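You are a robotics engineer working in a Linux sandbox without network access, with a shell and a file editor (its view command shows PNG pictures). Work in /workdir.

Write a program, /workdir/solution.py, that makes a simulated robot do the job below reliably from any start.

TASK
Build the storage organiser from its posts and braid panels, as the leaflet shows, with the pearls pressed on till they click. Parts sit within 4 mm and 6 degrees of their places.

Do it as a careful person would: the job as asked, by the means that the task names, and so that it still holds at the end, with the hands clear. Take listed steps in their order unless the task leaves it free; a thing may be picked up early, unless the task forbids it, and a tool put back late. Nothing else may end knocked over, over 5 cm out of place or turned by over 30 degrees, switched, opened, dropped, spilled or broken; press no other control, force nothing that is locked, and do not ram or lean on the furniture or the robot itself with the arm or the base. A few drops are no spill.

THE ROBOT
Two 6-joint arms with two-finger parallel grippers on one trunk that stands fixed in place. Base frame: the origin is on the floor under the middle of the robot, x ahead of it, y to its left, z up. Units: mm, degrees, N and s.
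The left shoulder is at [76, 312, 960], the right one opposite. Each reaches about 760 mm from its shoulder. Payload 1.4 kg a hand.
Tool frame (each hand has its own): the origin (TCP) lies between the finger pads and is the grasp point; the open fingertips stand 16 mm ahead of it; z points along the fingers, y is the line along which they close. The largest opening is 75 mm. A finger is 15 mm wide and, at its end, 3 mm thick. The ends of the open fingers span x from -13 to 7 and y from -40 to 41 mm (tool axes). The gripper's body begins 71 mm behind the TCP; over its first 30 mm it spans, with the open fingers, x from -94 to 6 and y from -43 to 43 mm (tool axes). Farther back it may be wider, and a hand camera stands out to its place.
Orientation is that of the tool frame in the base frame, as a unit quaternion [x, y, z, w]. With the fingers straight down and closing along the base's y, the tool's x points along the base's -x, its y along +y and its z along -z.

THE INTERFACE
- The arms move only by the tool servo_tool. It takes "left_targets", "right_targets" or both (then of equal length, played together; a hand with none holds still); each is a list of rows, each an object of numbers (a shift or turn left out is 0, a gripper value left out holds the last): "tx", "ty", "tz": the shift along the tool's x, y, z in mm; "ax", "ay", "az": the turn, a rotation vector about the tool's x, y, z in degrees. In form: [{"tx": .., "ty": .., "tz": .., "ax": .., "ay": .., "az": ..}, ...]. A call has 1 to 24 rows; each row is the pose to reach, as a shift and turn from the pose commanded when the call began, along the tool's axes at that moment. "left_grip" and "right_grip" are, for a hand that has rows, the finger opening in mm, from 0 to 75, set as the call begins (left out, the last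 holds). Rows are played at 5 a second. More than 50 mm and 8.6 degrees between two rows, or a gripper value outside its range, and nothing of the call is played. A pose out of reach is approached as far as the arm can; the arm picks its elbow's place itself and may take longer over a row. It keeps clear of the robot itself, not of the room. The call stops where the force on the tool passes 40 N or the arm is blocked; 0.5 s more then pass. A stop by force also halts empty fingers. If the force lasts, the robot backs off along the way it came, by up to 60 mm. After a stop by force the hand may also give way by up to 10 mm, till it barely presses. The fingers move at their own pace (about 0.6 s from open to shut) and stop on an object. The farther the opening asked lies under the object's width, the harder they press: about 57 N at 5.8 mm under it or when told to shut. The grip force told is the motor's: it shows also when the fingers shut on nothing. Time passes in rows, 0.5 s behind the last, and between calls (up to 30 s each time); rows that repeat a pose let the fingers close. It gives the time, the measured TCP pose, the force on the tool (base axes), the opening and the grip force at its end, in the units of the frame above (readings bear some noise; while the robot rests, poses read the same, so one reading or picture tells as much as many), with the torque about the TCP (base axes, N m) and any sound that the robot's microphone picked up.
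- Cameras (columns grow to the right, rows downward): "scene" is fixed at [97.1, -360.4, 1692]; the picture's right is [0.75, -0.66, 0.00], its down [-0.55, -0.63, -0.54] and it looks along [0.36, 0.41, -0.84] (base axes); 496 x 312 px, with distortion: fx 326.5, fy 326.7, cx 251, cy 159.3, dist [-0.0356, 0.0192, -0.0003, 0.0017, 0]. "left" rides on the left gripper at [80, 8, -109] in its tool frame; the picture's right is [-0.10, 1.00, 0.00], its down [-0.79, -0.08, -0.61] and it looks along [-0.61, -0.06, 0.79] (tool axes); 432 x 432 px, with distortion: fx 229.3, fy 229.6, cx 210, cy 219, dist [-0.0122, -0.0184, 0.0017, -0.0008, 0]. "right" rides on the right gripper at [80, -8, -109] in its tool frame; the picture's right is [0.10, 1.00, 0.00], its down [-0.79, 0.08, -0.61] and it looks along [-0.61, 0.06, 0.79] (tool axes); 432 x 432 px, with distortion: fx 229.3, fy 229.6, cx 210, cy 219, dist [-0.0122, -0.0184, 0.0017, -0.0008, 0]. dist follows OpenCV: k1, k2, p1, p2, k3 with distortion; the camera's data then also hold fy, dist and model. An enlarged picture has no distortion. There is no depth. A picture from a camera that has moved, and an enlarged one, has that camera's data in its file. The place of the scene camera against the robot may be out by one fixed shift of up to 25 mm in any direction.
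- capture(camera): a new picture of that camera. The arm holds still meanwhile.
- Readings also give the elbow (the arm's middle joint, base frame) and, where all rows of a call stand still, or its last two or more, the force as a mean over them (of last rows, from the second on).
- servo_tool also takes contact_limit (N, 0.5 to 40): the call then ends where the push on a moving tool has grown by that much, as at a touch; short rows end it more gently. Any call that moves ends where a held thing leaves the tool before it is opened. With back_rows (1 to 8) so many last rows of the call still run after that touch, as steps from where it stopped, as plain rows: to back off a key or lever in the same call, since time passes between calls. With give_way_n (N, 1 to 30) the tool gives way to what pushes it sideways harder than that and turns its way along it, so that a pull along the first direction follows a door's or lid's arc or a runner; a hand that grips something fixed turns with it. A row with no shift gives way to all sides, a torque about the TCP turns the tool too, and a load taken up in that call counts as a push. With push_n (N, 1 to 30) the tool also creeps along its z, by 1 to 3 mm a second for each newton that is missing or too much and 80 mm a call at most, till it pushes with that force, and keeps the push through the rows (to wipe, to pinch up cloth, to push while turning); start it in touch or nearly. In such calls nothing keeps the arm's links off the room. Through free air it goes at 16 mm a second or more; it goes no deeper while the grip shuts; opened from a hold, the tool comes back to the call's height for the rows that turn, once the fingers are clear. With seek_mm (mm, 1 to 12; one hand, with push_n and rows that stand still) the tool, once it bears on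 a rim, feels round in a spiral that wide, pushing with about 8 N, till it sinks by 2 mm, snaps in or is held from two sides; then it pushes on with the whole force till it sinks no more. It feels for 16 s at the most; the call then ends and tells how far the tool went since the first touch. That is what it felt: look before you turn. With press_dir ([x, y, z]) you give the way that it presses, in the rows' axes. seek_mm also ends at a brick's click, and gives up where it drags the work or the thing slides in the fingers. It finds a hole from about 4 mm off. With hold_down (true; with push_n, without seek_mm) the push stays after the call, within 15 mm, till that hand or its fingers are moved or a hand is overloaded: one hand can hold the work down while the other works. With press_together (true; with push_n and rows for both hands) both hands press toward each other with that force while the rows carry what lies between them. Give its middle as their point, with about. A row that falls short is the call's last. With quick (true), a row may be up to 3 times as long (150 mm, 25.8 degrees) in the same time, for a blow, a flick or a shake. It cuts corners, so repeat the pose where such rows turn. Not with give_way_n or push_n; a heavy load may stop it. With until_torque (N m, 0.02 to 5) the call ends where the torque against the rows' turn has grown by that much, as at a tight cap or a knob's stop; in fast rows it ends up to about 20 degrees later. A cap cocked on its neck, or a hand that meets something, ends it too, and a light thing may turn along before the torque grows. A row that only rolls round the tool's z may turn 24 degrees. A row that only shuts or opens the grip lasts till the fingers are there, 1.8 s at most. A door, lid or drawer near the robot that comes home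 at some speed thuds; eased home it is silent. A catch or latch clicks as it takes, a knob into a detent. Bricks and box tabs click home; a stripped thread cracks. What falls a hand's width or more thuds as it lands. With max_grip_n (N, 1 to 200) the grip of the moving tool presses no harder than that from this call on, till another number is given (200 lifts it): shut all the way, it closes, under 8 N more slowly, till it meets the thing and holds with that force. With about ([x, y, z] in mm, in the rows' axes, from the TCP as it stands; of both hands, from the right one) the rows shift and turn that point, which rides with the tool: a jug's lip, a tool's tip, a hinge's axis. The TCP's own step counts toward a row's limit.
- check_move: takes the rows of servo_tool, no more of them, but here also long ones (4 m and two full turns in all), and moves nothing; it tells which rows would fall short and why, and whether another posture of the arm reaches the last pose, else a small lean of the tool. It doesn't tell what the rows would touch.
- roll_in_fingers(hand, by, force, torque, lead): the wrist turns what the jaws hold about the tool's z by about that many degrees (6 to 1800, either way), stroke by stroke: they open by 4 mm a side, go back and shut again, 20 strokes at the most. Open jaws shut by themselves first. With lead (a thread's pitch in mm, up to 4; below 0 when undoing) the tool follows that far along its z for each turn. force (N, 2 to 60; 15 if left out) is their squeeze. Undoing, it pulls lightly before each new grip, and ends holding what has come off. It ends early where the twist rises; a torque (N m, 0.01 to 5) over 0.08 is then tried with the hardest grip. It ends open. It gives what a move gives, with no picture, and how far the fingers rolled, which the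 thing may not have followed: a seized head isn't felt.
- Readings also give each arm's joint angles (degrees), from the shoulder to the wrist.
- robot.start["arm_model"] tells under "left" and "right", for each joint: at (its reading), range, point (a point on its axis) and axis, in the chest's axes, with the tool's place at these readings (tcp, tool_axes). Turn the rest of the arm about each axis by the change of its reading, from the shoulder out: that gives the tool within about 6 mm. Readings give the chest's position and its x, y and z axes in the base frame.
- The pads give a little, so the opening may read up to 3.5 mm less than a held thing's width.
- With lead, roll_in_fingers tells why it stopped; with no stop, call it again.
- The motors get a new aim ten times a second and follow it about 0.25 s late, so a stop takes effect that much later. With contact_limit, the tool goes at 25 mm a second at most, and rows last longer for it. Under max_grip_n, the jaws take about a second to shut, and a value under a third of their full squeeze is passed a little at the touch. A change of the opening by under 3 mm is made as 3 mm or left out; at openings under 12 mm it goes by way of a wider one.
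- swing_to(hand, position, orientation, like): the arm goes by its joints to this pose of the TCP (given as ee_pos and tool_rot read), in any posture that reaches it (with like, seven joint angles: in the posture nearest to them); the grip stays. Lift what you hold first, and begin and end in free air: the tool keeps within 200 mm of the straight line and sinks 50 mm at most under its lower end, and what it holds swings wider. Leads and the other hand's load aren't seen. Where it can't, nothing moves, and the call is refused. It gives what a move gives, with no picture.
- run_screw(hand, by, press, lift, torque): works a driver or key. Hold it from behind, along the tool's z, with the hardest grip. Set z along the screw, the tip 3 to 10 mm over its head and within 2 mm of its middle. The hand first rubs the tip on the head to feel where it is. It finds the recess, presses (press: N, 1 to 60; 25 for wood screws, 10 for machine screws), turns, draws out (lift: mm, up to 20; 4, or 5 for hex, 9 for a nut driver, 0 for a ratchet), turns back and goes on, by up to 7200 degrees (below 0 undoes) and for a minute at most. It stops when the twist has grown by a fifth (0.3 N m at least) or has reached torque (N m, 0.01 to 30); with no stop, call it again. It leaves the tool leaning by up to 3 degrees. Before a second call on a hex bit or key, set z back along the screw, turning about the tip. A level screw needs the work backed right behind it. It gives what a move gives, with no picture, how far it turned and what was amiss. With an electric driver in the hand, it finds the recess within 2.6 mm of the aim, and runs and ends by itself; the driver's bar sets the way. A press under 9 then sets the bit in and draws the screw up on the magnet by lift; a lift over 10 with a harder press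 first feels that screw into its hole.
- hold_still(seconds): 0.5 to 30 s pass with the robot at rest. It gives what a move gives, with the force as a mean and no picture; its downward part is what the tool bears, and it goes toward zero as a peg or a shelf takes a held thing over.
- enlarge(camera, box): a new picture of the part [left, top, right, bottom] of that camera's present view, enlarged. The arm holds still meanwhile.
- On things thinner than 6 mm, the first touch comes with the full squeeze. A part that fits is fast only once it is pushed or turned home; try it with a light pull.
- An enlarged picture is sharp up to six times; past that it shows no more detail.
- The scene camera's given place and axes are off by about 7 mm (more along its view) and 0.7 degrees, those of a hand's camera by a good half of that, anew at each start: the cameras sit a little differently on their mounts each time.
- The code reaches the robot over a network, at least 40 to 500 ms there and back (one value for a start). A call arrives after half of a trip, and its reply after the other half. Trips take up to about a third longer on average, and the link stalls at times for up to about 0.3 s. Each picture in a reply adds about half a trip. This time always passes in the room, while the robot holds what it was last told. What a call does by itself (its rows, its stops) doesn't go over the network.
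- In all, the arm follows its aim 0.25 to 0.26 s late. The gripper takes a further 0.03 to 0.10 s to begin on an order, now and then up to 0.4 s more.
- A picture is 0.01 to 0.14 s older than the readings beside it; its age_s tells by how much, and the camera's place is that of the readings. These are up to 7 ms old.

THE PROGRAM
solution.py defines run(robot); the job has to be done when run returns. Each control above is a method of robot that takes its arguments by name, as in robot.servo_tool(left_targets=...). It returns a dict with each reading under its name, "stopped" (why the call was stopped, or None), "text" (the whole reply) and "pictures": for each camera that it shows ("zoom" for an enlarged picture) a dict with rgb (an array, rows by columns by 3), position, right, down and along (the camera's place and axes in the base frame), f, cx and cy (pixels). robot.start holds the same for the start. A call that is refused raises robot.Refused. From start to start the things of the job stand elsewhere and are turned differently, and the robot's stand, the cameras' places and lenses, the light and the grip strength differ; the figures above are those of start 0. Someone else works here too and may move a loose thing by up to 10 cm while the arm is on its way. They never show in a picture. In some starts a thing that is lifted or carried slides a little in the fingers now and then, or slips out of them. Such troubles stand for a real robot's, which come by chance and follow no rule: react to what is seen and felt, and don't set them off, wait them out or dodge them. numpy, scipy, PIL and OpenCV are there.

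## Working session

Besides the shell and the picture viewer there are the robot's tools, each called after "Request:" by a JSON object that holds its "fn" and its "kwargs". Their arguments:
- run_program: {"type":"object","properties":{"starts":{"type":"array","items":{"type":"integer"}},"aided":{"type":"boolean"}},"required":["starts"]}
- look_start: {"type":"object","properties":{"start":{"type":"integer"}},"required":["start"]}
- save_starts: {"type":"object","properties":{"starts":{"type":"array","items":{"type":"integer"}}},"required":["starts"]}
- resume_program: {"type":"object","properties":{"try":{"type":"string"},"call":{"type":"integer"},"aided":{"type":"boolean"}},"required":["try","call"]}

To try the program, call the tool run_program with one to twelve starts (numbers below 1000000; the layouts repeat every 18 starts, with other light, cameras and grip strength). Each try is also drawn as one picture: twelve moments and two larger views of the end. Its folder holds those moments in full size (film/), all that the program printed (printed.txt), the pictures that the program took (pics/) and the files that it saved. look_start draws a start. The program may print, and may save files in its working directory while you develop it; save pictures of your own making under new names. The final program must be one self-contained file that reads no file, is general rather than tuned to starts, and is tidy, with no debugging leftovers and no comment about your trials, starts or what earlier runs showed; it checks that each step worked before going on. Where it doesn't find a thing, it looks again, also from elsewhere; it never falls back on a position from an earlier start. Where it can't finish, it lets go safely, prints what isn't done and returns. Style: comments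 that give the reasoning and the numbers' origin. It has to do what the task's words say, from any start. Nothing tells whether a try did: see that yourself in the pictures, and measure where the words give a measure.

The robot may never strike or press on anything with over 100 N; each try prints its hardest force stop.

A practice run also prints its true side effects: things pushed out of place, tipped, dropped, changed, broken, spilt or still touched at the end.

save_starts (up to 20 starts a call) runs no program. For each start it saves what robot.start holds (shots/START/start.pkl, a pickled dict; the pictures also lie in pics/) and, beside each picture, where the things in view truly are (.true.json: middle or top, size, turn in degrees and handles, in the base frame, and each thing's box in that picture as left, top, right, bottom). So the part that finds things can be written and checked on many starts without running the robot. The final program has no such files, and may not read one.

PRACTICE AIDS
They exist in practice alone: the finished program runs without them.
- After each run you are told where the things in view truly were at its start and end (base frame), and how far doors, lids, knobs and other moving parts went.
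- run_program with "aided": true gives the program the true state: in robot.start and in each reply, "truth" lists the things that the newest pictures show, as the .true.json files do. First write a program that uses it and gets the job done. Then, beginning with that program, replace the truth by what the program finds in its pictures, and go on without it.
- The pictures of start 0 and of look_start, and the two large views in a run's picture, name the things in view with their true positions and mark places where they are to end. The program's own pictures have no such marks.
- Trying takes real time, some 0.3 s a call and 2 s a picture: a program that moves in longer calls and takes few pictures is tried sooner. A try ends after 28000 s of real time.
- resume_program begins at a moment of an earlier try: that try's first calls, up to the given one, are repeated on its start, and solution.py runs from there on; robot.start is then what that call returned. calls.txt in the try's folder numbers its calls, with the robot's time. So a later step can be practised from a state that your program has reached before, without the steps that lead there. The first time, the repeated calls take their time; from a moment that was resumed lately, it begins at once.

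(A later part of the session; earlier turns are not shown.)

```bash
cd /workdir; cat src/a_geom.py src/b_parts.py
```

```text
import copy
import functools
import itertools

import cv2
import numpy as np
from scipy.spatial import ConvexHull, cKDTree
from scipy.spatial.transform import Rotation

# ---------------------------------------------------------------- geometry
# A pose is a 4 x 4 matrix. Lengths are mm, angles degrees.

EX, EY, EZ = np.eye(3)


def turn(vector):
    return cv2.Rodrigues(np.radians(np.asarray(vector, float)))[0]


def turn_of(matrix):
    return np.degrees(cv2.Rodrigues(np.ascontiguousarray(matrix))[0][:, 0])


def pose(shift=(0, 0, 0), rot=None):
    out = np.eye(4)
    out[:3, 3] = shift
    if rot is not None:
        out[:3, :3] = rot
    return out


def pose6(six):
    return pose(six[:3], turn(six[3:6]))


def six_of(frame):
    return np.r_[frame[:3, 3], turn_of(frame[:3, :3])]


def flat(x, y, z, yaw):
    return pose((x, y, z), turn((0, 0, yaw)))


def inv(frame):
    return pose(-frame[:3, :3].T @ frame[:3, 3], frame[:3, :3].T)


def apply(frame, points):
    return np.asarray(points, float) @ frame[:3, :3].T + frame[:3, 3]


def shifted(frame, shift):
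    return pose(frame[:3, 3] + shift, frame[:3, :3])


def yaw_of(frame):
    return np.degrees(np.arctan2(frame[1, 0], frame[0, 0]))


def lean_of(frame):
    return np.degrees(np.arccos(np.clip(frame[2, 2], -1, 1)))


def wrap(angle, period=360.0):
    return (angle + period / 2) % period - period / 2


def unit(vector):
    return vector / np.maximum(np.linalg.norm(vector, axis=-1, keepdims=True), 1e-9)


def tool_axes(yaw, tilt, side=0.0):
    """Fingers down, leaned by tilt away from the camera and by side along the closing line."""
    return turn((0, 0, yaw)) @ turn((0, -tilt, 0)) @ turn((side, 0, 0)) @ np.diag([-1.0, 1, -1])


class Solid:
    """A convex body, kept as its corners and its faces (normal . point <= offset)."""

    def __init__(self, corners, faces=None):
        self.corners = np.asarray(corners, float)
        if faces is None:
            faces = np.unique(np.round(ConvexHull(self.corners).equations, 5), axis=0)
        self.faces = faces

    def at(self, frame):
        return Solid(apply(frame, self.corners), self.faces @ inv(frame))

    def hides(self, eye, points, grow=-0.15):
        """Whether the sight line from eye to each point passes through the body."""
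        start = self.faces[:, :3] @ eye + self.faces[:, 3] - grow
        rate = (points - eye) @ self.faces[:, :3].T
        rate[np.abs(rate) < 1e-9] = 1e-9
        cross = -start / rate
        enter = np.where(rate < 0, cross, 0).max(1)
        leave = np.where(rate > 0, cross, 1).min(1)
        return enter < leave

    def distance(self, points):
        """A lower bound of each point's distance, negative inside."""
        return (points @ self.faces[:, :3].T + self.faces[:, 3]).max(-1)


def box(x0, x1, y0, y1, z0, z1):
    faces = np.c_[np.r_[-np.eye(3), np.eye(3)], [min(x0, x1), min(y0, y1), min(z0, z1),
                                                 -max(x0, x1), -max(y0, y1), -max(z0, z1)]]
    return Solid(list(itertools.product((x0, x1), (y0, y1), (z0, z1))), faces)


def lines(segments, step):
    """Samples along straight edges: rows of point (3), direction (3) and polarity.

    Polarity +1 means that the picture is brighter on the left of the direction, as seen
    from the camera; 0 leaves it open.
    """
    rows = []
    for a, b, *sign in segments:
        a, b = np.array(a, float), np.array(b, float)
        length = np.linalg.norm(b - a)
        trim = min(0.22, 1.5 / length)
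        for t in np.linspace(trim, 1 - trim, max(2, int(round(length / step)) + 1)):
            rows.append(np.r_[a + t * (b - a), (b - a) / length, sign[0] if sign else 0])
    return np.array(rows)


def ring(corners, sign=0):
    return [(a, b, sign) for a, b in zip(corners, list(corners[1:]) + [corners[0]])]


def square(x, y, z, half):
    return [(x - half, y - half, z), (x + half, y - half, z),
            (x + half, y + half, z), (x - half, y + half, z)]


# ---------------------------------------------------------------- the kit
# Sizes were measured in enlarged pictures of the parts.

BOARD_Z = 749.0                  # top of the black work board; the table is 9 mm lower
TABLE_Z = 740.0
BASE_Z = 765.0                   # top of the base
PITCH = 100.0                    # between neighbouring holes of the base
HOLE = 6.3                       # half width of a hole
TENON, TENON_LENGTH = 5.8, 12.0  # half width and length of a post's foot
POST_HEIGHT = 66.0               # from its shoulder to its top
CORE, LUG, GROOVE = 6.0, 11.0, 3.9
STUD_RADIUS, STUD_HEIGHT = 2.95, 8.5
BALL_RADIUS, BALL_Z = 12.0, 18.3
COLLAR_RADIUS, COLLAR_HEIGHT = 11.1, 11.0
PANEL_HALF, PANEL_THICK, PANEL_HEIGHT, STILE = 43.0, 3.0, 62.0, 5.0
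DIVIDER_HEIGHT = 108.0
CORNERS = [(1, 1), (-1, 1), (-1, -1), (1, -1)]


class Shape:
    """Convex solids for hiding and collisions, and the edges that a camera can see."""

    def __init__(self, solids, segments, step, curved=None):
        self.solids, self.curved = solids, curved
        self.straight = lines(segments, step) if segments else np.zeros((0, 7))
        corners = np.vstack([solid.corners for solid in solids] or [np.zeros((1, 3))])
        self.centre, self.half = (corners.max(0) + corners.min(0)) / 2, np.ptp(corners, axis=0) / 2
        self.height = 2 * self.half[2]
        self.bounds = box(*np.c_[corners.min(0), corners.max(0)].ravel())

    def skin(self):
        """Points all over the bounding box, about 11 mm apart."""
        cells = np.stack(np.meshgrid(*[np.linspace(-1, 1, int(h / 5.5) + 2) for h in self.half]), -1)
        return self.centre + self.half * cells[np.abs(cells).max(-1) == 1]

    def edges(self, eye):
        rows = self.straight
        for solid in self.solids:
            rows = rows[~solid.hides(eye, rows[:, :3], -0.35)]
        return np.r_[rows, self.curved(eye)] if self.curved else rows


def circle(centre, axis, radius, count):
    u = unit(np.cross(axis, EX if abs(axis[0]) < 0.9 else EY))
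    v = np.cross(axis, u)
    angle = np.linspace(0, 2 * np.pi, count, endpoint=False)[:, None]
    out = np.cos(angle) * u + np.sin(angle) * v
    return np.c_[centre + radius * out, np.cross(axis, out), np.zeros(count)]


def flanks(eye, radius, z0, z1, count):
    """The two outlines of an upright cylinder."""
    spread = np.arccos(min(1.0, radius / max(np.hypot(*eye[:2]), 1e-6)))
    angles = np.arctan2(eye[1], eye[0]) + np.array([-spread, spread])
    return np.array([(radius * np.cos(a), radius * np.sin(a), z, 0, 0, 1, 0)
                     for a in angles for z in np.linspace(z0, z1, count)])


def prism(radius, z0, z1):
    return Solid(np.r_[circle(z0 * EZ, EZ, radius, 12), circle(z1 * EZ, EZ, radius, 12)][:, :3])


def stud_edges(eye):
    rim = circle((POST_HEIGHT + STUD_HEIGHT) * EZ, EZ, STUD_RADIUS - 1.3, 12)
    foot = circle(POST_HEIGHT * EZ, EZ, STUD_RADIUS, 16)
    return np.r_[flanks(eye, STUD_RADIUS, POST_HEIGHT + 1, POST_HEIGHT + 6, 5),
                 rim[rim[:, :2] @ eye[:2] < 0], foot[foot[:, :2] @ eye[:2] > 0]]


def post_shape(stud):
    """A square core with a lug at each corner; the origin is at the shoulder over the tenon."""
    top = POST_HEIGHT
    solids = [box(-CORE, CORE, -CORE, CORE, 0, top),
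              box(-TENON, TENON, -TENON, TENON, -TENON_LENGTH, 0)]
    segments = ring(square(0, 0, -TENON_LENGTH, TENON))
    outer, inner = LUG - 0.2, GROOVE + 0.2    # the lugs' edges are slightly rounded
    for sx, sy in CORNERS:
        solids.append(box(sx * GROOVE, sx * LUG, sy * GROOVE, sy * LUG, 0, top))
        outline = [(sx * x, sy * y) for x, y in
                   [(CORE, inner), (outer, inner), (outer, outer), (inner, outer), (inner, CORE)]]
        segments += [((x, y, 1), (x, y, top - 1)) for x, y in outline[1:4]]
        for z in (0.2, top - 0.2):
            segments += [((*a, z), (*b, z)) for a, b in zip(outline, outline[1:])] * 2
        segments += [((sx * TENON, sy * TENON, -TENON_LENGTH), (sx * TENON, sy * TENON, 0))] * 2
    for axis in (turn((0, 0, 90 * k)) for k in range(4)):
        segments.append((axis @ (CORE - 0.2, -GROOVE, top - 0.2), axis @ (CORE - 0.2, GROOVE, top - 0.2)))
    if stud:
        solids.append(prism(STUD_RADIUS, top, top + STUD_HEIGHT - 0.7))
    return Shape(solids, segments, 3.5, stud_edges if stud else None)


def pearl_edges(eye):
    """The ball's outline, the collar's flanks and rims, and the socket's mouth."""
    centre = BALL_Z * EZ
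    reach = np.linalg.norm(eye - centre)
    toward = (eye - centre) / reach
    ball = circle(centre + toward * BALL_RADIUS ** 2 / reach, toward,
                  BALL_RADIUS * np.sqrt(1 - (BALL_RADIUS / reach) ** 2), 56)
    ball = ball[~COLLAR.hides(eye, ball[:, :3], 0.5) & (ball[:, 2] > COLLAR_HEIGHT + 1)]
    rows = [flanks(eye, COLLAR_RADIUS, 1.5, COLLAR_HEIGHT - 1.5, 7)]
    for z, facing in ((0.2, eye[2] < 0), (COLLAR_HEIGHT - 0.2, eye[2] > COLLAR_HEIGHT)):
        rim = circle(z * EZ, EZ, COLLAR_RADIUS - 0.15, 40)
        rows.append(rim[facing | (((eye[:2] - rim[:, :2]) * rim[:, :2]).sum(1) > 0)])
    if eye[2] < -0.25 * reach:
        rows.append(circle(0 * EZ, EZ, 4.1, 16))
    rows = np.vstack(rows)
    sight = rows[:, :3] - eye
    along = np.clip((sight @ (centre - eye)) / (sight ** 2).sum(1), 0, 1)
    clear = np.linalg.norm(eye + along[:, None] * sight - centre, axis=1) > BALL_RADIUS + 0.2
    return np.r_[ball, rows[clear]]


def plate_shape(xs, ys, half_x, half_y, thick):
    """A drilled plate; the origin is the middle of its top, which is lighter than its holes."""
    holes = [edge for x in xs for y in ys for edge in ring(square(x, y, 0, HOLE), -1)]
    return Shape([box(-half_x, half_x, -half_y, half_y, -thick, 0)], holes, 2.0)


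def panel_shape():
    """Rope between two wooden stiles; the origin is the middle of the foot, x the face's normal."""
    t, w, h = PANEL_THICK, PANEL_HALF, PANEL_HEIGHT
    segments = [((x, -w, z), (x, w, z)) for x in (-t, t) for z in (0, h)]
    for y in (-w, w):
        segments += ring([(-t, y, 0), (t, y, 0), (t, y, h), (-t, y, h)]) * 2
        segments += [((x, y * (1 - STILE / w), 0), (x, y * (1 - STILE / w), h)) for x in (-t, t)]
    return Shape([box(-t, t, -w, w, 0, h)], segments, 5.0)


def divider_shape():
    """A board of a panel's size with a handle on top."""
    def slab(outline):
        return Solid([(x, y, z) for x in (-PANEL_THICK, PANEL_THICK) for y, z in outline])

    def mirrored(half):
        return half + [(-y, z) for y, z in half[::-1]]

    foot = [(PANEL_HALF, 0), (PANEL_HALF, PANEL_HEIGHT), (35, 68)]
    handle = [(35, 96), (31.5, 104.5), (23, DIVIDER_HEIGHT)]
    slot = [(15, 78), (22, 81), (25, 88), (22, 95), (15, 98)]
    solids = [slab(mirrored(foot)), slab(mirrored([(35, 68), (35, 78)])), slab(mirrored([(34, 98)] + handle[1:]))]
    solids += [box(-PANEL_THICK, PANEL_THICK, sign * 25, sign * 35, 78, 98) for sign in (-1, 1)]
    segments = [edge for x in (-PANEL_THICK, PANEL_THICK) for outline in (foot + handle, slot)
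                for edge in ring([(x, y, z) for y, z in mirrored(outline)])]
    segments += [((-PANEL_THICK, y, z), (PANEL_THICK, y, z)) for y, z in mirrored(foot[:2])]
    return Shape(solids, segments, 4.0)


COLLAR = prism(COLLAR_RADIUS, 0, COLLAR_HEIGHT)
PEARL = Shape([COLLAR, Solid(np.vstack([circle((BALL_Z + BALL_RADIUS * np.sin(a)) * EZ, EZ,
                                               BALL_RADIUS * np.cos(a), 8)[:, :3]
                                        for a in np.radians([-35, 0, 35, 70])]))],
              [], 0, pearl_edges)
LIGHT_POST, DARK_POST = post_shape(True), post_shape(False)
BASE = plate_shape((-PITCH / 2, PITCH / 2), (-PITCH, 0, PITCH), 70.5, 120.5, 16)
BLOCK = plate_shape((-35, 35), (-60, 0, 60), 55, 80, 13)
STAND = Shape([box(-10, 10, -50, 50, 0, 15)], [], 0)
BOARD = Shape([box(-160, 160, -440, 440, TABLE_Z - BOARD_Z, 0)],
              ring([(160 * sx, 440 * sy, 0) for sx, sy in CORNERS]), 12)
LEAFLET = Shape([box(0, 15, -210, 210, 0, 297)], ring([(0, -210, 0), (0, 210, 0), (0, 210, 297), (0, -210, 297)]), 12)
PANEL, DIVIDER = panel_shape(), divider_shape()
SHAPES = {"light post": LIGHT_POST, "dark post": DARK_POST, "red panel": PANEL,
          "green panel": PANEL, "divider": DIVIDER, "pearl": PEARL}
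```

```bash
cd /workdir; cat src/c_vision.py
```

```text
# ---------------------------------------------------------------- seeing


class Body:
    """A rigid thing whose pose can be fitted. A hand is a body that carries a camera."""

    def __init__(self, shape, frame, kind=""):
        self.shape, self.pose, self.kind = shape, frame, kind
        self.shade = self.moves = 0


class Picture:
    """One picture, taken from hand (a Body) by the camera at mount in the tool's frame."""

    def __init__(self, raw):
        self.rgb = np.asarray(raw["rgb"]).astype(np.float32)
        self.focal = np.array([raw["f"], raw.get("fy", raw["f"])])
        self.centre = np.array([raw["cx"], raw["cy"]])
        self.dist = raw.get("dist")
        axes = np.array([raw["right"], raw["down"], raw["along"]]).T
        self.read = pose(raw["position"], Rotation.from_matrix(axes).as_matrix())
        self.hand = self.mount = self.side = None
        self.maps = {}

    @property
    def camera(self):
        return self.hand.pose @ self.mount

    def pixels(self, points):
        """Where points, given in the camera's frame, appear."""
        xy = points[..., :2] / np.maximum(points[..., 2:], 5)
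        if self.dist is not None:
            k1, k2, p1, p2 = self.dist[:4]
            x, y = xy[..., 0], xy[..., 1]
            r2 = np.minimum(x * x + y * y, 2.2)
            gain = 1 + k1 * r2 + k2 * r2 * r2
            xy = np.stack([x * gain + 2 * p1 * x * y + p2 * (r2 + 2 * x * x),
                           y * gain + p1 * (r2 + 2 * y * y) + 2 * p2 * x * y], -1)
        return xy * self.focal + self.centre

    def project(self, points):
        return self.pixels(apply(inv(self.camera), points))

    def inside(self, uv, border=3):
        limit = np.array(self.rgb.shape[1::-1]) - 1 - border
        return ((uv > border) & (uv < limit)).all(-1)

    def sample(self, uv, image=None):
        image = self.rgb if image is None else image
        flat_uv = np.clip(uv.reshape(-1, 2), -9, 9999).astype(np.float32)
        count = len(flat_uv)
        grid = np.resize(flat_uv, (count // 1024 + 1, 1024, 2))
        out = cv2.remap(image, grid, None, cv2.INTER_LINEAR, borderMode=cv2.BORDER_REPLICATE)
        return out.reshape((-1,) + image.shape[2:])[:count].reshape(uv.shape[:-1] + image.shape[2:])

    def hidden(self, points, bodies, grow=0.8):
        """Which points are out of sight behind the fingers or these bodies."""
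        eye = self.camera[:3, 3]
        out = np.zeros(len(points), bool)
        for body in [self.hand, *bodies]:
            frame = inv(body.pose)
            local_eye, local = apply(frame, eye), apply(frame, points)
            near = body.shape.bounds.hides(local_eye, local, grow) & ~out
            if near.any():
                out[near] = np.any([solid.hides(local_eye, local[near], grow) for solid in body.shape.solids], 0)
        return out

    def visible_edges(self, body, others):
        rows = body.shape.edges(apply(inv(body.pose), self.camera[:3, 3]))
        points = apply(body.pose, rows[:, :3])
        local = apply(inv(self.camera), points)
        keep = self.inside(self.pixels(local)) & (local[:, 2] > 20)
        if body is not self.hand:
            keep[keep] = ~self.hidden(points[keep], [o for o in others if o is not body])
        return rows[keep]

    def normals(self, frame, rows):
        """Pixels and edge normals of a body's edge samples, the body being at frame."""
        local = inv(self.camera) @ frame
        uv = self.pixels(apply(local, rows[:, :3]))
        along = unit(self.pixels(apply(local, rows[:, :3] + 0.2 * rows[:, 3:6])) - uv)
        return uv, np.c_[along[:, 1], -along[:, 0]]

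    def find_edges(self, uv, normal, polarity, reach):
        """The likeliest edge within reach (px) along each normal, and its contrast."""
        offsets = np.arange(-np.ceil(reach) - 2, np.ceil(reach) + 2.01, 0.5)
        grid = uv[:, None] + offsets[None, :, None] * normal[:, None]
        along = np.c_[-normal[:, 1], normal[:, 0]][:, None]
        profile = sum(self.sample(grid + k * along) for k in (-1.5, -0.5, 0.5, 1.5)) / 4
        step = profile[:, 4:] + profile[:, 3:-1] - profile[:, 1:-3] - profile[:, :-4]
        size = np.linalg.norm(step, axis=2)
        size[step.sum(2) * polarity[:, None] < 0] = 0
        peak = (size[:, 1:-1] >= size[:, :-2]) & (size[:, 1:-1] > size[:, 2:])
        contrast = peak * size[:, 1:-1] / (profile.sum(2)[:, 3:-3] + 120)
        offsets = offsets[3:-3]
        best = np.argmax(np.sqrt(contrast) * np.exp(-0.5 * (offsets / reach) ** 2), 1)
        row = np.arange(len(best))
        a, b, c = (size[row, best + k] for k in range(3))
        found = offsets[best] + 0.25 * np.clip((a - c) / np.minimum(a - 2 * b + c, -1e-6), -1, 1)
        return uv + found[:, None] * normal, contrast[row, best]

    def edge_map(self, blur):
        """The local structure tensor of the log colours, which lighting leaves much alone."""
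        blur = round(max(blur, 0.5) * 2) / 2
        if blur not in self.maps:
            log = cv2.GaussianBlur(np.log(self.rgb + 30), (0, 0), max(0.7, 0.5 * blur))
            gx, gy = (cv2.Sobel(log, cv2.CV_32F, *d, scale=max(1, blur ** 0.5) / 8) for d in ((1, 0), (0, 1)))
            tensor = np.dstack([(gx * gx).sum(2), (gx * gy).sum(2), (gy * gy).sum(2)])
            self.maps[blur] = cv2.GaussianBlur(tensor, (0, 0), 0.7 * blur)
        return self.maps[blur]

    def edge_score(self, uv, normal, blur):
        """From 0 to 1: how clearly an edge with this normal passes through each pixel."""
        xx, xy, yy = np.moveaxis(self.sample(uv, self.edge_map(blur)), -1, 0)
        nx, ny = normal[..., 0], normal[..., 1]
        across = np.maximum(xx * nx * nx + 2 * xy * nx * ny + yy * ny * ny, 0)
        strength = np.maximum(np.sqrt(across) - 1.5 * np.sqrt(np.maximum(xx + yy - across, 0)), 0)
        return strength / (strength + 0.06) * self.inside(uv)

    def tints(self):
        """From 0 to 1, how far each pixel stands out from those round it: as wood or gold, and as a leaf."""
        if "tints" not in self.maps:
            red, green, blue = np.moveaxis(np.log(cv2.GaussianBlur(self.rgb, (0, 0), 1) + 10), -1, 0)

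            def peaks(cue, angle):
                size = int(self.focal[0] * np.radians(angle))
                return cv2.morphologyEx(cue, cv2.MORPH_TOPHAT, np.ones((size, size), np.uint8))
            warm = peaks(np.minimum(red - blue, 2 * (green - blue)), 12)
            leaf = np.maximum(peaks(red - green - np.maximum(green - blue, 0), 4), 1.5 * peaks(green - red, 4) - 0.15)
            self.maps["tints"] = np.sqrt(np.clip(np.dstack([warm, leaf]) - 0.15, 0, 0.7) / 0.7)
        return self.maps["tints"]

    def scale(self, point):
        """Pixels per mm at a point."""
        return self.focal[0] / max(apply(inv(self.camera), point)[2], 30)


class Fit:
    """Fits the poses of bodies and hands to the edges in pictures, held by soft ties."""

    def __init__(self, pictures, others=()):
        self.pictures, self.others = list(pictures), list(others)
        self.free, self.shown, self.ties = [], [], []
        self.support, self.information = {}, None

    def tie(self, body, sigma, frame=None, to=None, axes=None, shown=True):
        """body lies at frame (on the body to, else in the room) within sigma.

        sigma holds three shifts and three turns, along the axes of the pose axes, which is
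        given in the body's own frame.
        """
        if frame is None:
            frame = body.pose if to is None else inv(to.pose) @ body.pose
        self.ties.append((body, to, frame, np.eye(4) if axes is None else axes, np.array(sigma, float)))
        if body not in self.free:
            self.free.append(body)
            if shown:
                self.shown.append(body)
        return self

    def tie_hands(self, shift=0.7, angle=0.15):
        """The calibrated arm is good to about this much (its gears' play remains)."""
        for hand in {id(p.hand): p.hand for p in self.pictures}.values():
            self.tie(hand, [shift] * 3 + [angle] * 3, shown=False)
        return self

    def slot(self, body):
        return slice(6 * self.free.index(body), 6 * self.free.index(body) + 6)

    def measure(self, reach):
        found = []
        for picture in self.pictures:
            for body in self.shown:
                rows = picture.visible_edges(body, self.shown + self.others)
                if len(rows):
                    scale = picture.scale(apply(body.pose, rows[:, :3].mean(0)))
                    pixels = float(np.clip(reach * scale, 1.5, 25))
                    uv, normal = picture.normals(body.pose, rows)
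                    edge, contrast = picture.find_edges(uv, normal, rows[:, 6], pixels)
                    found.append((picture, body, rows[:, :3], edge, normal, contrast, pixels, scale))
        return found

    def step(self, found):
        size = 6 * len(self.free)
        matrix, gradient = np.zeros((size, size)), np.zeros(size)
        counts = {body: np.zeros(2) for body in self.shown}
        for picture, body, points, edge, normal, contrast, pixels, scale in found:
            to_camera = inv(picture.camera) @ body.pose
            local = apply(to_camera, points)
            miss = ((picture.pixels(local) - edge) * normal).sum(1)
            slope = np.c_[normal, -(normal * local[:, :2]).sum(1) / local[:, 2]] * picture.focal[0] / local[:, 2:]
            rows = np.zeros((len(miss), size))
            in_body = slope @ to_camera[:3, :3]
            rows[:, self.slot(body)] = np.c_[in_body, np.radians(np.cross(points, in_body))]
            if picture.hand in self.free:
                in_hand = slope @ picture.mount[:3, :3].T
                lever = apply(picture.mount, local)
                rows[:, self.slot(picture.hand)] -= np.c_[in_hand, np.radians(np.cross(lever, in_hand))]
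            # Samples on one edge share their errors, so each counts as rather noisy.
            noise = np.hypot(0.45, 0.2 * scale)
            weight = np.clip(contrast / 0.08 - 0.25, 0, 1) / (1 + (miss / (0.55 * pixels)) ** 2) ** 2 / noise ** 2
            matrix += rows.T @ (weight[:, None] * rows)
            gradient += rows.T @ (weight * miss)
            counts[body] += ((contrast > 0.03) & (np.abs(miss) < max(0.7, 0.4 * scale))).sum(), len(miss)
        self.support = {body: (good / max(total, 1), int(good)) for body, (good, total) in counts.items()}
        self.information = matrix.copy()
        for body, to, frame, axes, sigma in self.ties:
            relative = body.pose if to is None else inv(to.pose) @ body.pose
            miss = six_of(inv(frame @ axes) @ relative @ axes) / sigma
            rows = np.zeros((6, size))
            rows[:, self.slot(body)] = adjoint(inv(axes)) / sigma[:, None]
            if to in self.free:
                rows[:, self.slot(to)] = -adjoint(inv(relative @ axes)) / sigma[:, None]
            matrix += rows.T @ rows
            gradient += rows.T @ miss
        self.covariance = np.linalg.inv(matrix)
        change = -self.covariance @ gradient
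        for body in self.free:
            body.pose = body.pose @ pose6(change[self.slot(body)])

    def solve(self, reaches=(2.5, 1.5, 0.9, 0.6)):
        """reaches: how far (mm) to look for each edge, pass by pass."""
        for reach in reaches:
            found = self.measure(reach)
            for _ in range(3):
                self.step(found)
        return self


def adjoint(frame):
    """Carries a small motion (mm, degrees) from a frame's axes to those of its parent."""
    rot = frame[:3, :3]
    out = np.zeros((6, 6))
    out[:3, :3] = out[3:, 3:] = rot
    out[:3, 3:] = np.radians(np.cross(frame[:3, 3], rot.T).T)
    return out


def best_shift(pictures, bodies, shifts, step, others=()):
    """The shift at which some bodies, moved together, match the pictures best, and its score."""
    total, count = np.zeros(len(shifts)), 10
    for picture, body in itertools.product(pictures, bodies):
        rows = picture.visible_edges(body, others)
        rows = rows[::max(1, len(rows) // 130)]
        if len(rows) >= 8:
            _, normal = picture.normals(body.pose, rows)
            points = apply(body.pose, rows[:, :3])
            blur = 0.4 * step * picture.scale(points.mean(0))
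            total += picture.edge_score(picture.project(points + shifts[:, None]), normal[None], blur).sum(1)
            count += len(rows)
    # Among equals, the smallest shift wins.
    index = np.argmax(total - 0.01 * np.linalg.norm(shifts, axis=1))
    return shifts[index], total[index] / count


def search(pictures, body, frames, shifts, step, others=()):
    """Moves body to the best of the frames, each tried at all shifts; returns the score."""
    best = (-1.0, body.pose)
    for body.pose in frames:
        shift, score = best_shift(pictures, [body], shifts, step, others)
        if score > best[0]:
            best = (score, shifted(body.pose, shift))
    body.pose = best[1]
    return best[0]


def grid(reach, step, first=EX, second=EY, second_reach=None):
    """Shifts that cover a rectangle."""
    a, b = (np.linspace(-r, r, 2 * int(round(r / step)) + 1)
            for r in (reach, reach if second_reach is None else second_reach))
    return (a[:, None, None] * first + b[None, :, None] * second).reshape(-1, 3)


def across_sight(picture, point, reach, step):
    """Shifts that cover a cube round a point, coarsely along the line of sight."""
    sight = unit(point - picture.camera[:3, 3])
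    first = unit(np.cross(sight, picture.camera[:3, 1]))
    plane = grid(reach, step, first, np.cross(sight, first))
    return np.vstack([plane + depth * sight for depth in np.linspace(-reach, reach, 2 * int(reach / 5) + 1) * (reach >= 5)])
```

```bash
cd /workdir; cat src/d_kin.py src/e_arm.py
```

```text
# ---------------------------------------------------------------- the arms' geometry
# side is +1 for the left arm and -1 for the right. The six moving joints' axes, points and
# ranges are those of robot.start["arm_model"], turned to the posture REST.

REST = np.array([0.0, 0, 90, 0, 90, 0])
RANGE = np.array([[-148, 173], [-88, 118], [2, 175], [-88, 88], [2, 178], [-118, 118]], float)
JOINT_POINTS = np.array([(60, 0, 960), (80, 0, 960), (80, 0, 1224), (325, 0, 1284),
                         (399, 0, 1284), (399, 0, 1284)], float)
UPPER_ARM, FOREARM, ELBOW_BEND = 264.0, np.hypot(245, 60), np.arctan2(60, 245)
WRIST_LINK, TOOL_LENGTH, TOOL_OFFSET = 74.0, 166.3, 44.0


def chain(side, joints):
    """The tool's pose, and each joint's axis and point."""
    frame, axes, points = np.eye(4), [], []
    for axis, point, angle in zip((-side * EZ, EY, EY, EY, side * EZ, -side * EX),
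                                  JOINT_POINTS + 300 * side * EY, joints - REST):
        axes.append(frame[:3, :3] @ axis)
        points.append(apply(frame, point))
        rot = turn(axis * angle)
        frame = frame @ pose(point - rot @ point, rot)
    tool = pose((399 + TOOL_LENGTH, 300 * side, 1284 - TOOL_OFFSET), turn((0, 90, 0)))
    return frame @ tool, np.array(axes), np.array(points)


def joints_for(side, tool):
    """The elbow-up posture for a pose; out of reach, the elbow comes out straight."""
    rot = tool[:3, :3]
    wrist = tool[:3, 3] - TOOL_LENGTH * rot[:, 2] - TOOL_OFFSET * rot[:, 0] - (60, 300 * side, 960)
    swing = np.arctan2(wrist[1], wrist[0])
    local = turn((0, 0, -np.degrees(swing))) @ rot
    pitch = np.arctan2(-local[2, 2], local[0, 2])
    sway = np.arcsin(np.clip(local[1, 2], -1, 1))
    across = (turn((0, np.degrees(pitch), 0)) @ turn((0, 0, np.degrees(sway)))).T @ local[:, 0]
    out = np.hypot(*wrist[:2]) - 20 - WRIST_LINK * np.cos(pitch)
    up = wrist[2] + WRIST_LINK * np.sin(pitch)
    cosine = (out ** 2 + up ** 2 - UPPER_ARM ** 2 - FOREARM ** 2) / (2 * UPPER_ARM * FOREARM)
    bend = np.arccos(np.clip(cosine, -1, 1))
    shoulder = np.arctan2(out, up) - np.arctan2(FOREARM * np.sin(bend), UPPER_ARM + FOREARM * np.cos(bend))
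    elbow = bend + ELBOW_BEND
    return np.degrees([-side * swing, shoulder, elbow, pitch + np.pi / 2 - shoulder - elbow,
                       np.pi / 2 + side * sway, -side * np.arctan2(across[1], -across[2])])


def joint_room(joints):
    """Degrees left to the nearest limit; a nearly straight elbow or a locked wrist counts as one."""
    room = np.minimum(joints - RANGE[:, 0], RANGE[:, 1] - joints)
    return min(room.min(), (joints[2] - 26) / 2, room[4] - 8)


def camera_mount(side):
    """Where the hand's camera is meant to sit, in the tool's frame."""
    axes = [[-0.0974 * side, -0.787, -0.6092], [0.9952, -0.077 * side, -0.0597 * side], [0, -0.6122, 0.7907]]
    return pose((80.1, 7.8 * side, -109.6), Rotation.from_matrix(axes).as_matrix())


def hand_shape(opening):
    """The fingers and the gripper's body as the hand's own camera sees them."""
    solids, segments = [box(-94, 8, -62, 62, -130, -64)], []
    for sign in (-1, 1):
        def at(x, y, z):
            return x, sign * (opening / 2 + y), z
        solids.append(Solid([at(x, y, z) for x, z, thick in
                             [(6.5, 15, 2), (-8, 15, 2), (-46, -42, 2), (8, -54, 22), (8, -72, 23), (-60, -72, 23)]
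                             for y in (0, thick)]))
        segments += [(at(-11.7, 0, 10), at(-38.1, 0, -30), -sign), (at(7, 1.9, 11), at(7, 5.6, -10), sign),
                     (at(7, 7.1, -16), at(7.5, 19.9, -48), sign)] + [(at(5.8, 0.2, 14), at(5.8, 1.4, 14), sign)] * 2
    shape = Shape(solids, [], 0)
    shape.outline = Shape([], segments, 2.5)
    return shape


@functools.lru_cache(64)
def hand_points(opening):
    """Points on the fingers, the gripper's body, the wrist, and the camera with its rod."""
    finger = [(x, opening / 2 + y, z)
              for z, back, thick in [(16, -8, 2.5), (7, -14, 3), (-3, -20, 4.5), (-14, -27, 7),
                                     (-26, -35, 11), (-38, -43, 16), (-50, -52, 21), (-66, -68, 23)]
              for x in np.linspace(back, 7, 2 - back // 12) for y in (0, thick)]
    body = [(x, y, -71) for x in np.linspace(-94, 6, 7) for y in np.linspace(-43, 43, 6)]
    wrist = [circle(np.array([-TOOL_OFFSET, 0, z]), EZ, 36, 10)[:, :3] for z in (-105, -135, -165, -195)]
    rod = [(x, 0, -120) for x in range(0, 80, 12)]
    camera = [(x, y, z) for x, z in [(72, -115), (80, -109), (88, -103), (94, -111), (100, -119)]
              for y in (-19, -9, 0, 9, 19)]
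    return np.vstack([finger, np.array(finger) * (1, -1, 1), body, *wrist, rod, camera])


# The fingers, the body with the wrist, and the camera, as things for the other hand to keep clear of.
HAND_BOXES = [Shape([solid], [], 0) for solid in (box(-60, 8, -50, 50, -64, 16), box(-94, 8, -62, 62, -260, -64),
                                                  box(8, 100, -20, 20, -130, -100))]


class ArmErrors:
    """What lies between an arm's readings and its true pose: six joint offsets, a shift and lean
    of its root, a small pose error of the hand and a sag of the three pitch joints."""

    SIGMA = np.array([1.2, 2.5, 3, 4, 1.5, 3, 12, 8, 6, 0.6, 0.6, 0.2, 1, 1, 1, 0.3, 0.3, 0.3, 0.8, 0.8, 0.8])

    def __init__(self, side, values):
        self.side, self.values = side, values
        root = pose((60, 300 * side, 960))
        self.root, self.hand = root @ pose6(values[6:12]) @ inv(root), pose6(values[12:18])

    def offsets(self, joints):
        links = np.sin(np.radians(np.cumsum(joints[1:4]))) * (UPPER_ARM, FOREARM, 120)
        levers = np.cumsum(links[::-1])[::-1] / 300
        return self.values[:6] + np.r_[0, self.values[18:] * levers, 0, 0]

    def true(self, joints):
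        return self.root @ chain(self.side, joints + self.offsets(joints))[0] @ self.hand

    def joints(self, tool):
        """The readings at which the tool truly stands at this pose."""
        joints = joints_for(self.side, inv(self.root) @ tool @ inv(self.hand))
        return joints - self.offsets(joints - self.values[:6])


class Calibration:
    """Learns both arms' errors, and each drilled plate's x, y and yaw, from pictures of the plates."""

    def __init__(self):
        self.errors = {side: ArmErrors(side, np.zeros(len(ArmErrors.SIGMA))) for side in (1, -1)}
        self.mount = {side: camera_mount(side) for side in (1, -1)}
        self.plates, self.sightings = {}, []

    def place(self, picture):
        """Gives a picture the best known pose of its camera."""
        picture.mount = self.mount[picture.side]
        picture.joints = joints_for(picture.side, picture.read @ inv(camera_mount(picture.side)))
        picture.hand.pose = self.errors[picture.side].true(picture.joints)
        return picture

    def add(self, picture, plate, information):
        """Notes where a picture shows a plate; information is the fit's, in the plate's axes."""
        self.plates.setdefault(plate.shape, np.array([*plate.pose[:2, 3], yaw_of(plate.pose)]))
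        spread = np.linalg.inv(information + 1e-4 * np.eye(6)) + np.diag([0.5] * 3 + [0.1] * 3) ** 2
        self.sightings.append((picture.side, picture.joints, inv(picture.camera) @ plate.pose, plate.shape,
                               np.linalg.cholesky(np.linalg.inv(spread)).T))

    def plate(self, shape):
        x, y, yaw = self.plates[shape]
        return flat(x, y, BOARD_Z + shape.height, yaw)

    def solve(self, passes=1):
        shapes, count = list(self.plates), len(ArmErrors.SIGMA)
        sigma = np.r_[ArmErrors.SIGMA, ArmErrors.SIGMA, np.full(3 * len(shapes), 1e4)]
        values = np.concatenate([self.errors[1].values, self.errors[-1].values, *self.plates.values()])
        for _ in range(passes):
            matrix, gradient = np.diag(sigma ** -2), values / sigma ** 2
            for side, joints, seen, shape, weight in self.sightings:
                used = np.r_[np.arange(count) + (count if side < 0 else 0),
                             2 * count + 3 * shapes.index(shape) + np.arange(3)]
                read = chain(side, joints)[0][:3, 3]

                def miss(part):
                    tool = ArmErrors(side, part[:count]).true(joints)
                    plate = flat(*part[count:-1], BOARD_Z + shape.height, part[-1])
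                    # The readings are right to some millimetres, which pins the frame itself.
                    return np.r_[weight @ six_of(inv(tool @ self.mount[side] @ seen) @ plate),
                                 (tool[:3, 3] - read) / 20]

                now = miss(values[used])
                slope = np.array([miss(values[used] + 0.02 * d) - now for d in np.eye(len(used))]).T / 0.02
                trust = 1 / max(1.0, np.linalg.norm(now) / 5)
                matrix[np.ix_(used, used)] += trust * slope.T @ slope
                gradient[used] += trust * slope.T @ now
            values = values - np.linalg.solve(matrix, gradient)
        self.errors = {1: ArmErrors(1, values[:count]), -1: ArmErrors(-1, values[count:2 * count])}
        self.plates = dict(zip(shapes, values[2 * count:].reshape(-1, 3)))

    def find_mount(self, pictures):
        """The fingers alone stay put in the median of a camera's pictures, and show where it sits."""
        median = copy.copy(pictures[0])
        median.rgb, median.maps = np.median([p.rgb for p in pictures], 0), {}
        median.hand, median.mount = Body(Shape([], [], 0), np.eye(4)), camera_mount(median.side)
        fingers, axes = Body(pictures[0].hand.shape.outline, np.eye(4)), median.mount[:3, :3].T
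        search([median], fingers, [pose(axes[2] * depth) for depth in (-6, 0, 6)], grid(9, 1, *axes[:2]), 1)
        fit = Fit([median]).tie(fingers, [3, 3, 3, 0.25, 0.25, 0.25], np.eye(4), axes=median.mount).solve()
        self.mount[median.side] = inv(fingers.pose) @ median.mount
        return fit.support[fingers][0]


# ---------------------------------------------------------------- moving
# The joints stick and slip, in jumps of up to half a degree, so small corrections do not work.
# A pose is reached well only by a run-up that turns every joint the same way each time.

RUN_UP = np.array([0.7, -1.5, -1.2, 2.5, 2.5, 2.5])      # degrees; raises the hand by about 20 mm
RUN_UP_LAG = np.array([-0.07, 0.25, 0.13, -0.68, -0.36, -0.5])    # command minus reading after it
FRICTION = np.array([0.08, 0.3, 0.2, 0.55, 0.42, 0.5])   # degrees that a turning joint trails by
STIFFNESS = np.array([430.0, 430, 300, 10, 10, 10])      # N m per radian, from pressing on the table


class Trouble(Exception):
    """A step did not work; the job looks round again and goes on from what it finds."""


class Arm:
    """One arm with its hand and camera. Poses that come in and go out are true poses."""

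    def __init__(self, robot, calibration, side):
        self.robot, self.calibration, self.side = robot, calibration, side
        self.name = "left" if side > 0 else "right"
        self.lens = [robot.start["pictures"][self.name][key] for key in ("f", "cx", "cy")]
        self.shoulder = JOINT_POINTS[0] + 300 * side * EY
        self.lag, self.heard = RUN_UP_LAG.copy(), ""
        self.held = self.grasp = None        # the part in the fingers, and its pose in the tool's frame
        self.note(robot.start)
        self.command, self.in_step = self.joints, False
        self.home = self.pose

    def note(self, reply):
        self.reply = reply
        rot = Rotation.from_quat(reply[self.name + "_tool_rot"]).as_matrix()
        self.joints = joints_for(self.side, pose(reply[self.name + "_ee_pos"], rot))
        self.width = reply[self.name + "_width"]
        self.force = np.array(reply[self.name + "_ft_force"])
        self.heard += str(reply.get("heard") or "")

    @property
    def pose(self):
        return self.pose_at(self.joints)

    def pose_at(self, joints):
        return self.calibration.errors[self.side].true(joints)

    def joints_at(self, tool):
        return self.calibration.errors[self.side].joints(tool)

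    def room(self, tool):
        return joint_room(self.joints_at(tool))

    def play(self, commands, grip=None, **options):
        """Plays joint commands, cut into rows as short as the servo asks for."""
        path, last = [], self.command
        for command in commands:
            change = six_of(inv(chain(self.side, last)[0]) @ chain(self.side, command)[0])
            count = int(max(np.linalg.norm(change[:3]) / 42, np.linalg.norm(change[3:]) / 7.5)) + 1
            path += list(np.linspace(last, command, count + 1)[1:])
            last = command
        if grip is not None:
            options[self.name + "_grip"] = float(grip)
        for first in range(0, len(path), 24):
            back = inv(chain(self.side, self.command)[0])
            rows = [dict(zip(("tx", "ty", "tz", "ax", "ay", "az"), six_of(back @ chain(self.side, c)[0]).tolist()))
                    for c in path[first:first + 24]]
            self.note(self.robot.servo_tool(**{self.name + "_targets": rows}, **options))
            self.command = path[first + len(rows) - 1]
            if self.reply["stopped"]:
                self.command, self.in_step = self.joints, False
                raise Trouble("the %s arm was stopped: %s" % (self.name, self.reply["stopped"]))

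    def swing(self, joints):
        """A move in free air. Unlike rows it is absolute, so the command is known again after it."""
        read = chain(self.side, joints)[0]
        self.note(self.robot.swing_to(hand=self.name, position=read[:3, 3].tolist(),
                                      orientation=Rotation.from_matrix(read[:3, :3]).as_quat().tolist()))
        self.command, self.in_step = joints, not self.reply["stopped"]

    def follow(self, path, rest=0, **options):
        """Goes through joint readings; each command leads by the joint's friction."""
        steps = np.diff([self.joints, *path], axis=0)
        commands = [joints + FRICTION * np.clip(step / 0.1, -1, 1) for joints, step in zip(path, steps)]
        self.play(commands + commands[-1:] * rest, **options)

    def straight(self, start, end, step):
        change = turn_of(end[:3, :3] @ start[:3, :3].T)
        count = int(max(np.linalg.norm(end[:3, 3] - start[:3, 3]) / step, np.linalg.norm(change) / 5)) + 1
        return [self.joints_at(pose(start[:3, 3] + t * (end[:3, 3] - start[:3, 3]), turn(t * change) @ start[:3, :3]))
                for t in np.linspace(0, 1, count + 1)[1:]]

    def line(self, tool, step=15.0, **options):
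        self.follow(self.straight(self.pose, tool, step), **options)

    def fingers(self, opening, **options):
        self.play([self.command] * 5, grip=opening, **options)

    def slopes(self, point):
        """How a point of the room that rides with the tool moves, in mm per degree of each joint."""
        tool, axes, points = chain(self.side, self.joints)
        back = self.pose @ inv(tool)
        return np.radians(np.cross(axes @ back[:3, :3].T, point - apply(back, points))).T

    def bias(self, point, force):
        """What to add to the joints' commands for the tool to push with force (N) at a point."""
        return np.degrees(np.degrees(self.slopes(point)).T @ force / 1000 / STIFFNESS)

    def dip(self, point, depth):
        """The turn of the shoulder that lowers a point. While it alone turns, nothing else slips."""
        return np.eye(6)[1] * depth / -self.slopes(point)[2, 1]

    def misses(self, contact, points):
        """How far points of the tool would land from their places at contact after a dip."""
        now, goal = apply(self.pose, points), apply(contact, points)
        landing = self.joints + self.dip(now[0], now[0, 2] - goal[0, 2])
        return apply(self.pose_at(landing), points) - goal

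    def poise(self, contact, points, gap, within):
        """Stops gap over contact, such that a dip takes the points there within so many mm."""
        for tried in range(7):
            goal = self.joints_at(contact) - self.dip(apply(contact, points[0]), gap)
            self.play([goal + self.lag + RUN_UP * share for share in (1, 1, 1, 0.67, 0.33, 0, 0)])
            self.lag = 0.5 * self.lag + 0.5 * np.clip(self.command - self.joints, -3 * FRICTION, 3 * FRICTION)
            miss = np.abs(self.misses(contact, points)[:, :2]).max()
            if miss < within * (1 + 0.15 * tried):
                break
        return miss

    def look(self, point=None, size=None, frame=None):
        """A picture; with point and size (mm), or a frame (pixels), an enlarged one of that spot."""
        if point is not None:
            focal, *centre = self.lens
            x, y, z = apply(inv(self.pose @ self.calibration.mount[self.side]), point)
            half = int(np.clip(focal * size / 2 / z * (1 + (x * x + y * y) / z ** 2 / 2), 36, 215))
            u, v = np.clip(centre + focal * np.array([x, y]) / z, half, 431 - half)
            frame = [int(u) - half, int(v) - half, int(u) + half, int(v) + half]
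        if frame:
            raw = self.robot.enlarge(camera=self.name, box=frame)["pictures"]["zoom"]
        else:
            raw = self.robot.capture(camera=self.name)["pictures"][self.name]
        picture = Picture(raw)
        picture.side, picture.hand = self.side, Body(hand_shape(self.width), np.eye(4))
        return self.calibration.place(picture)
```

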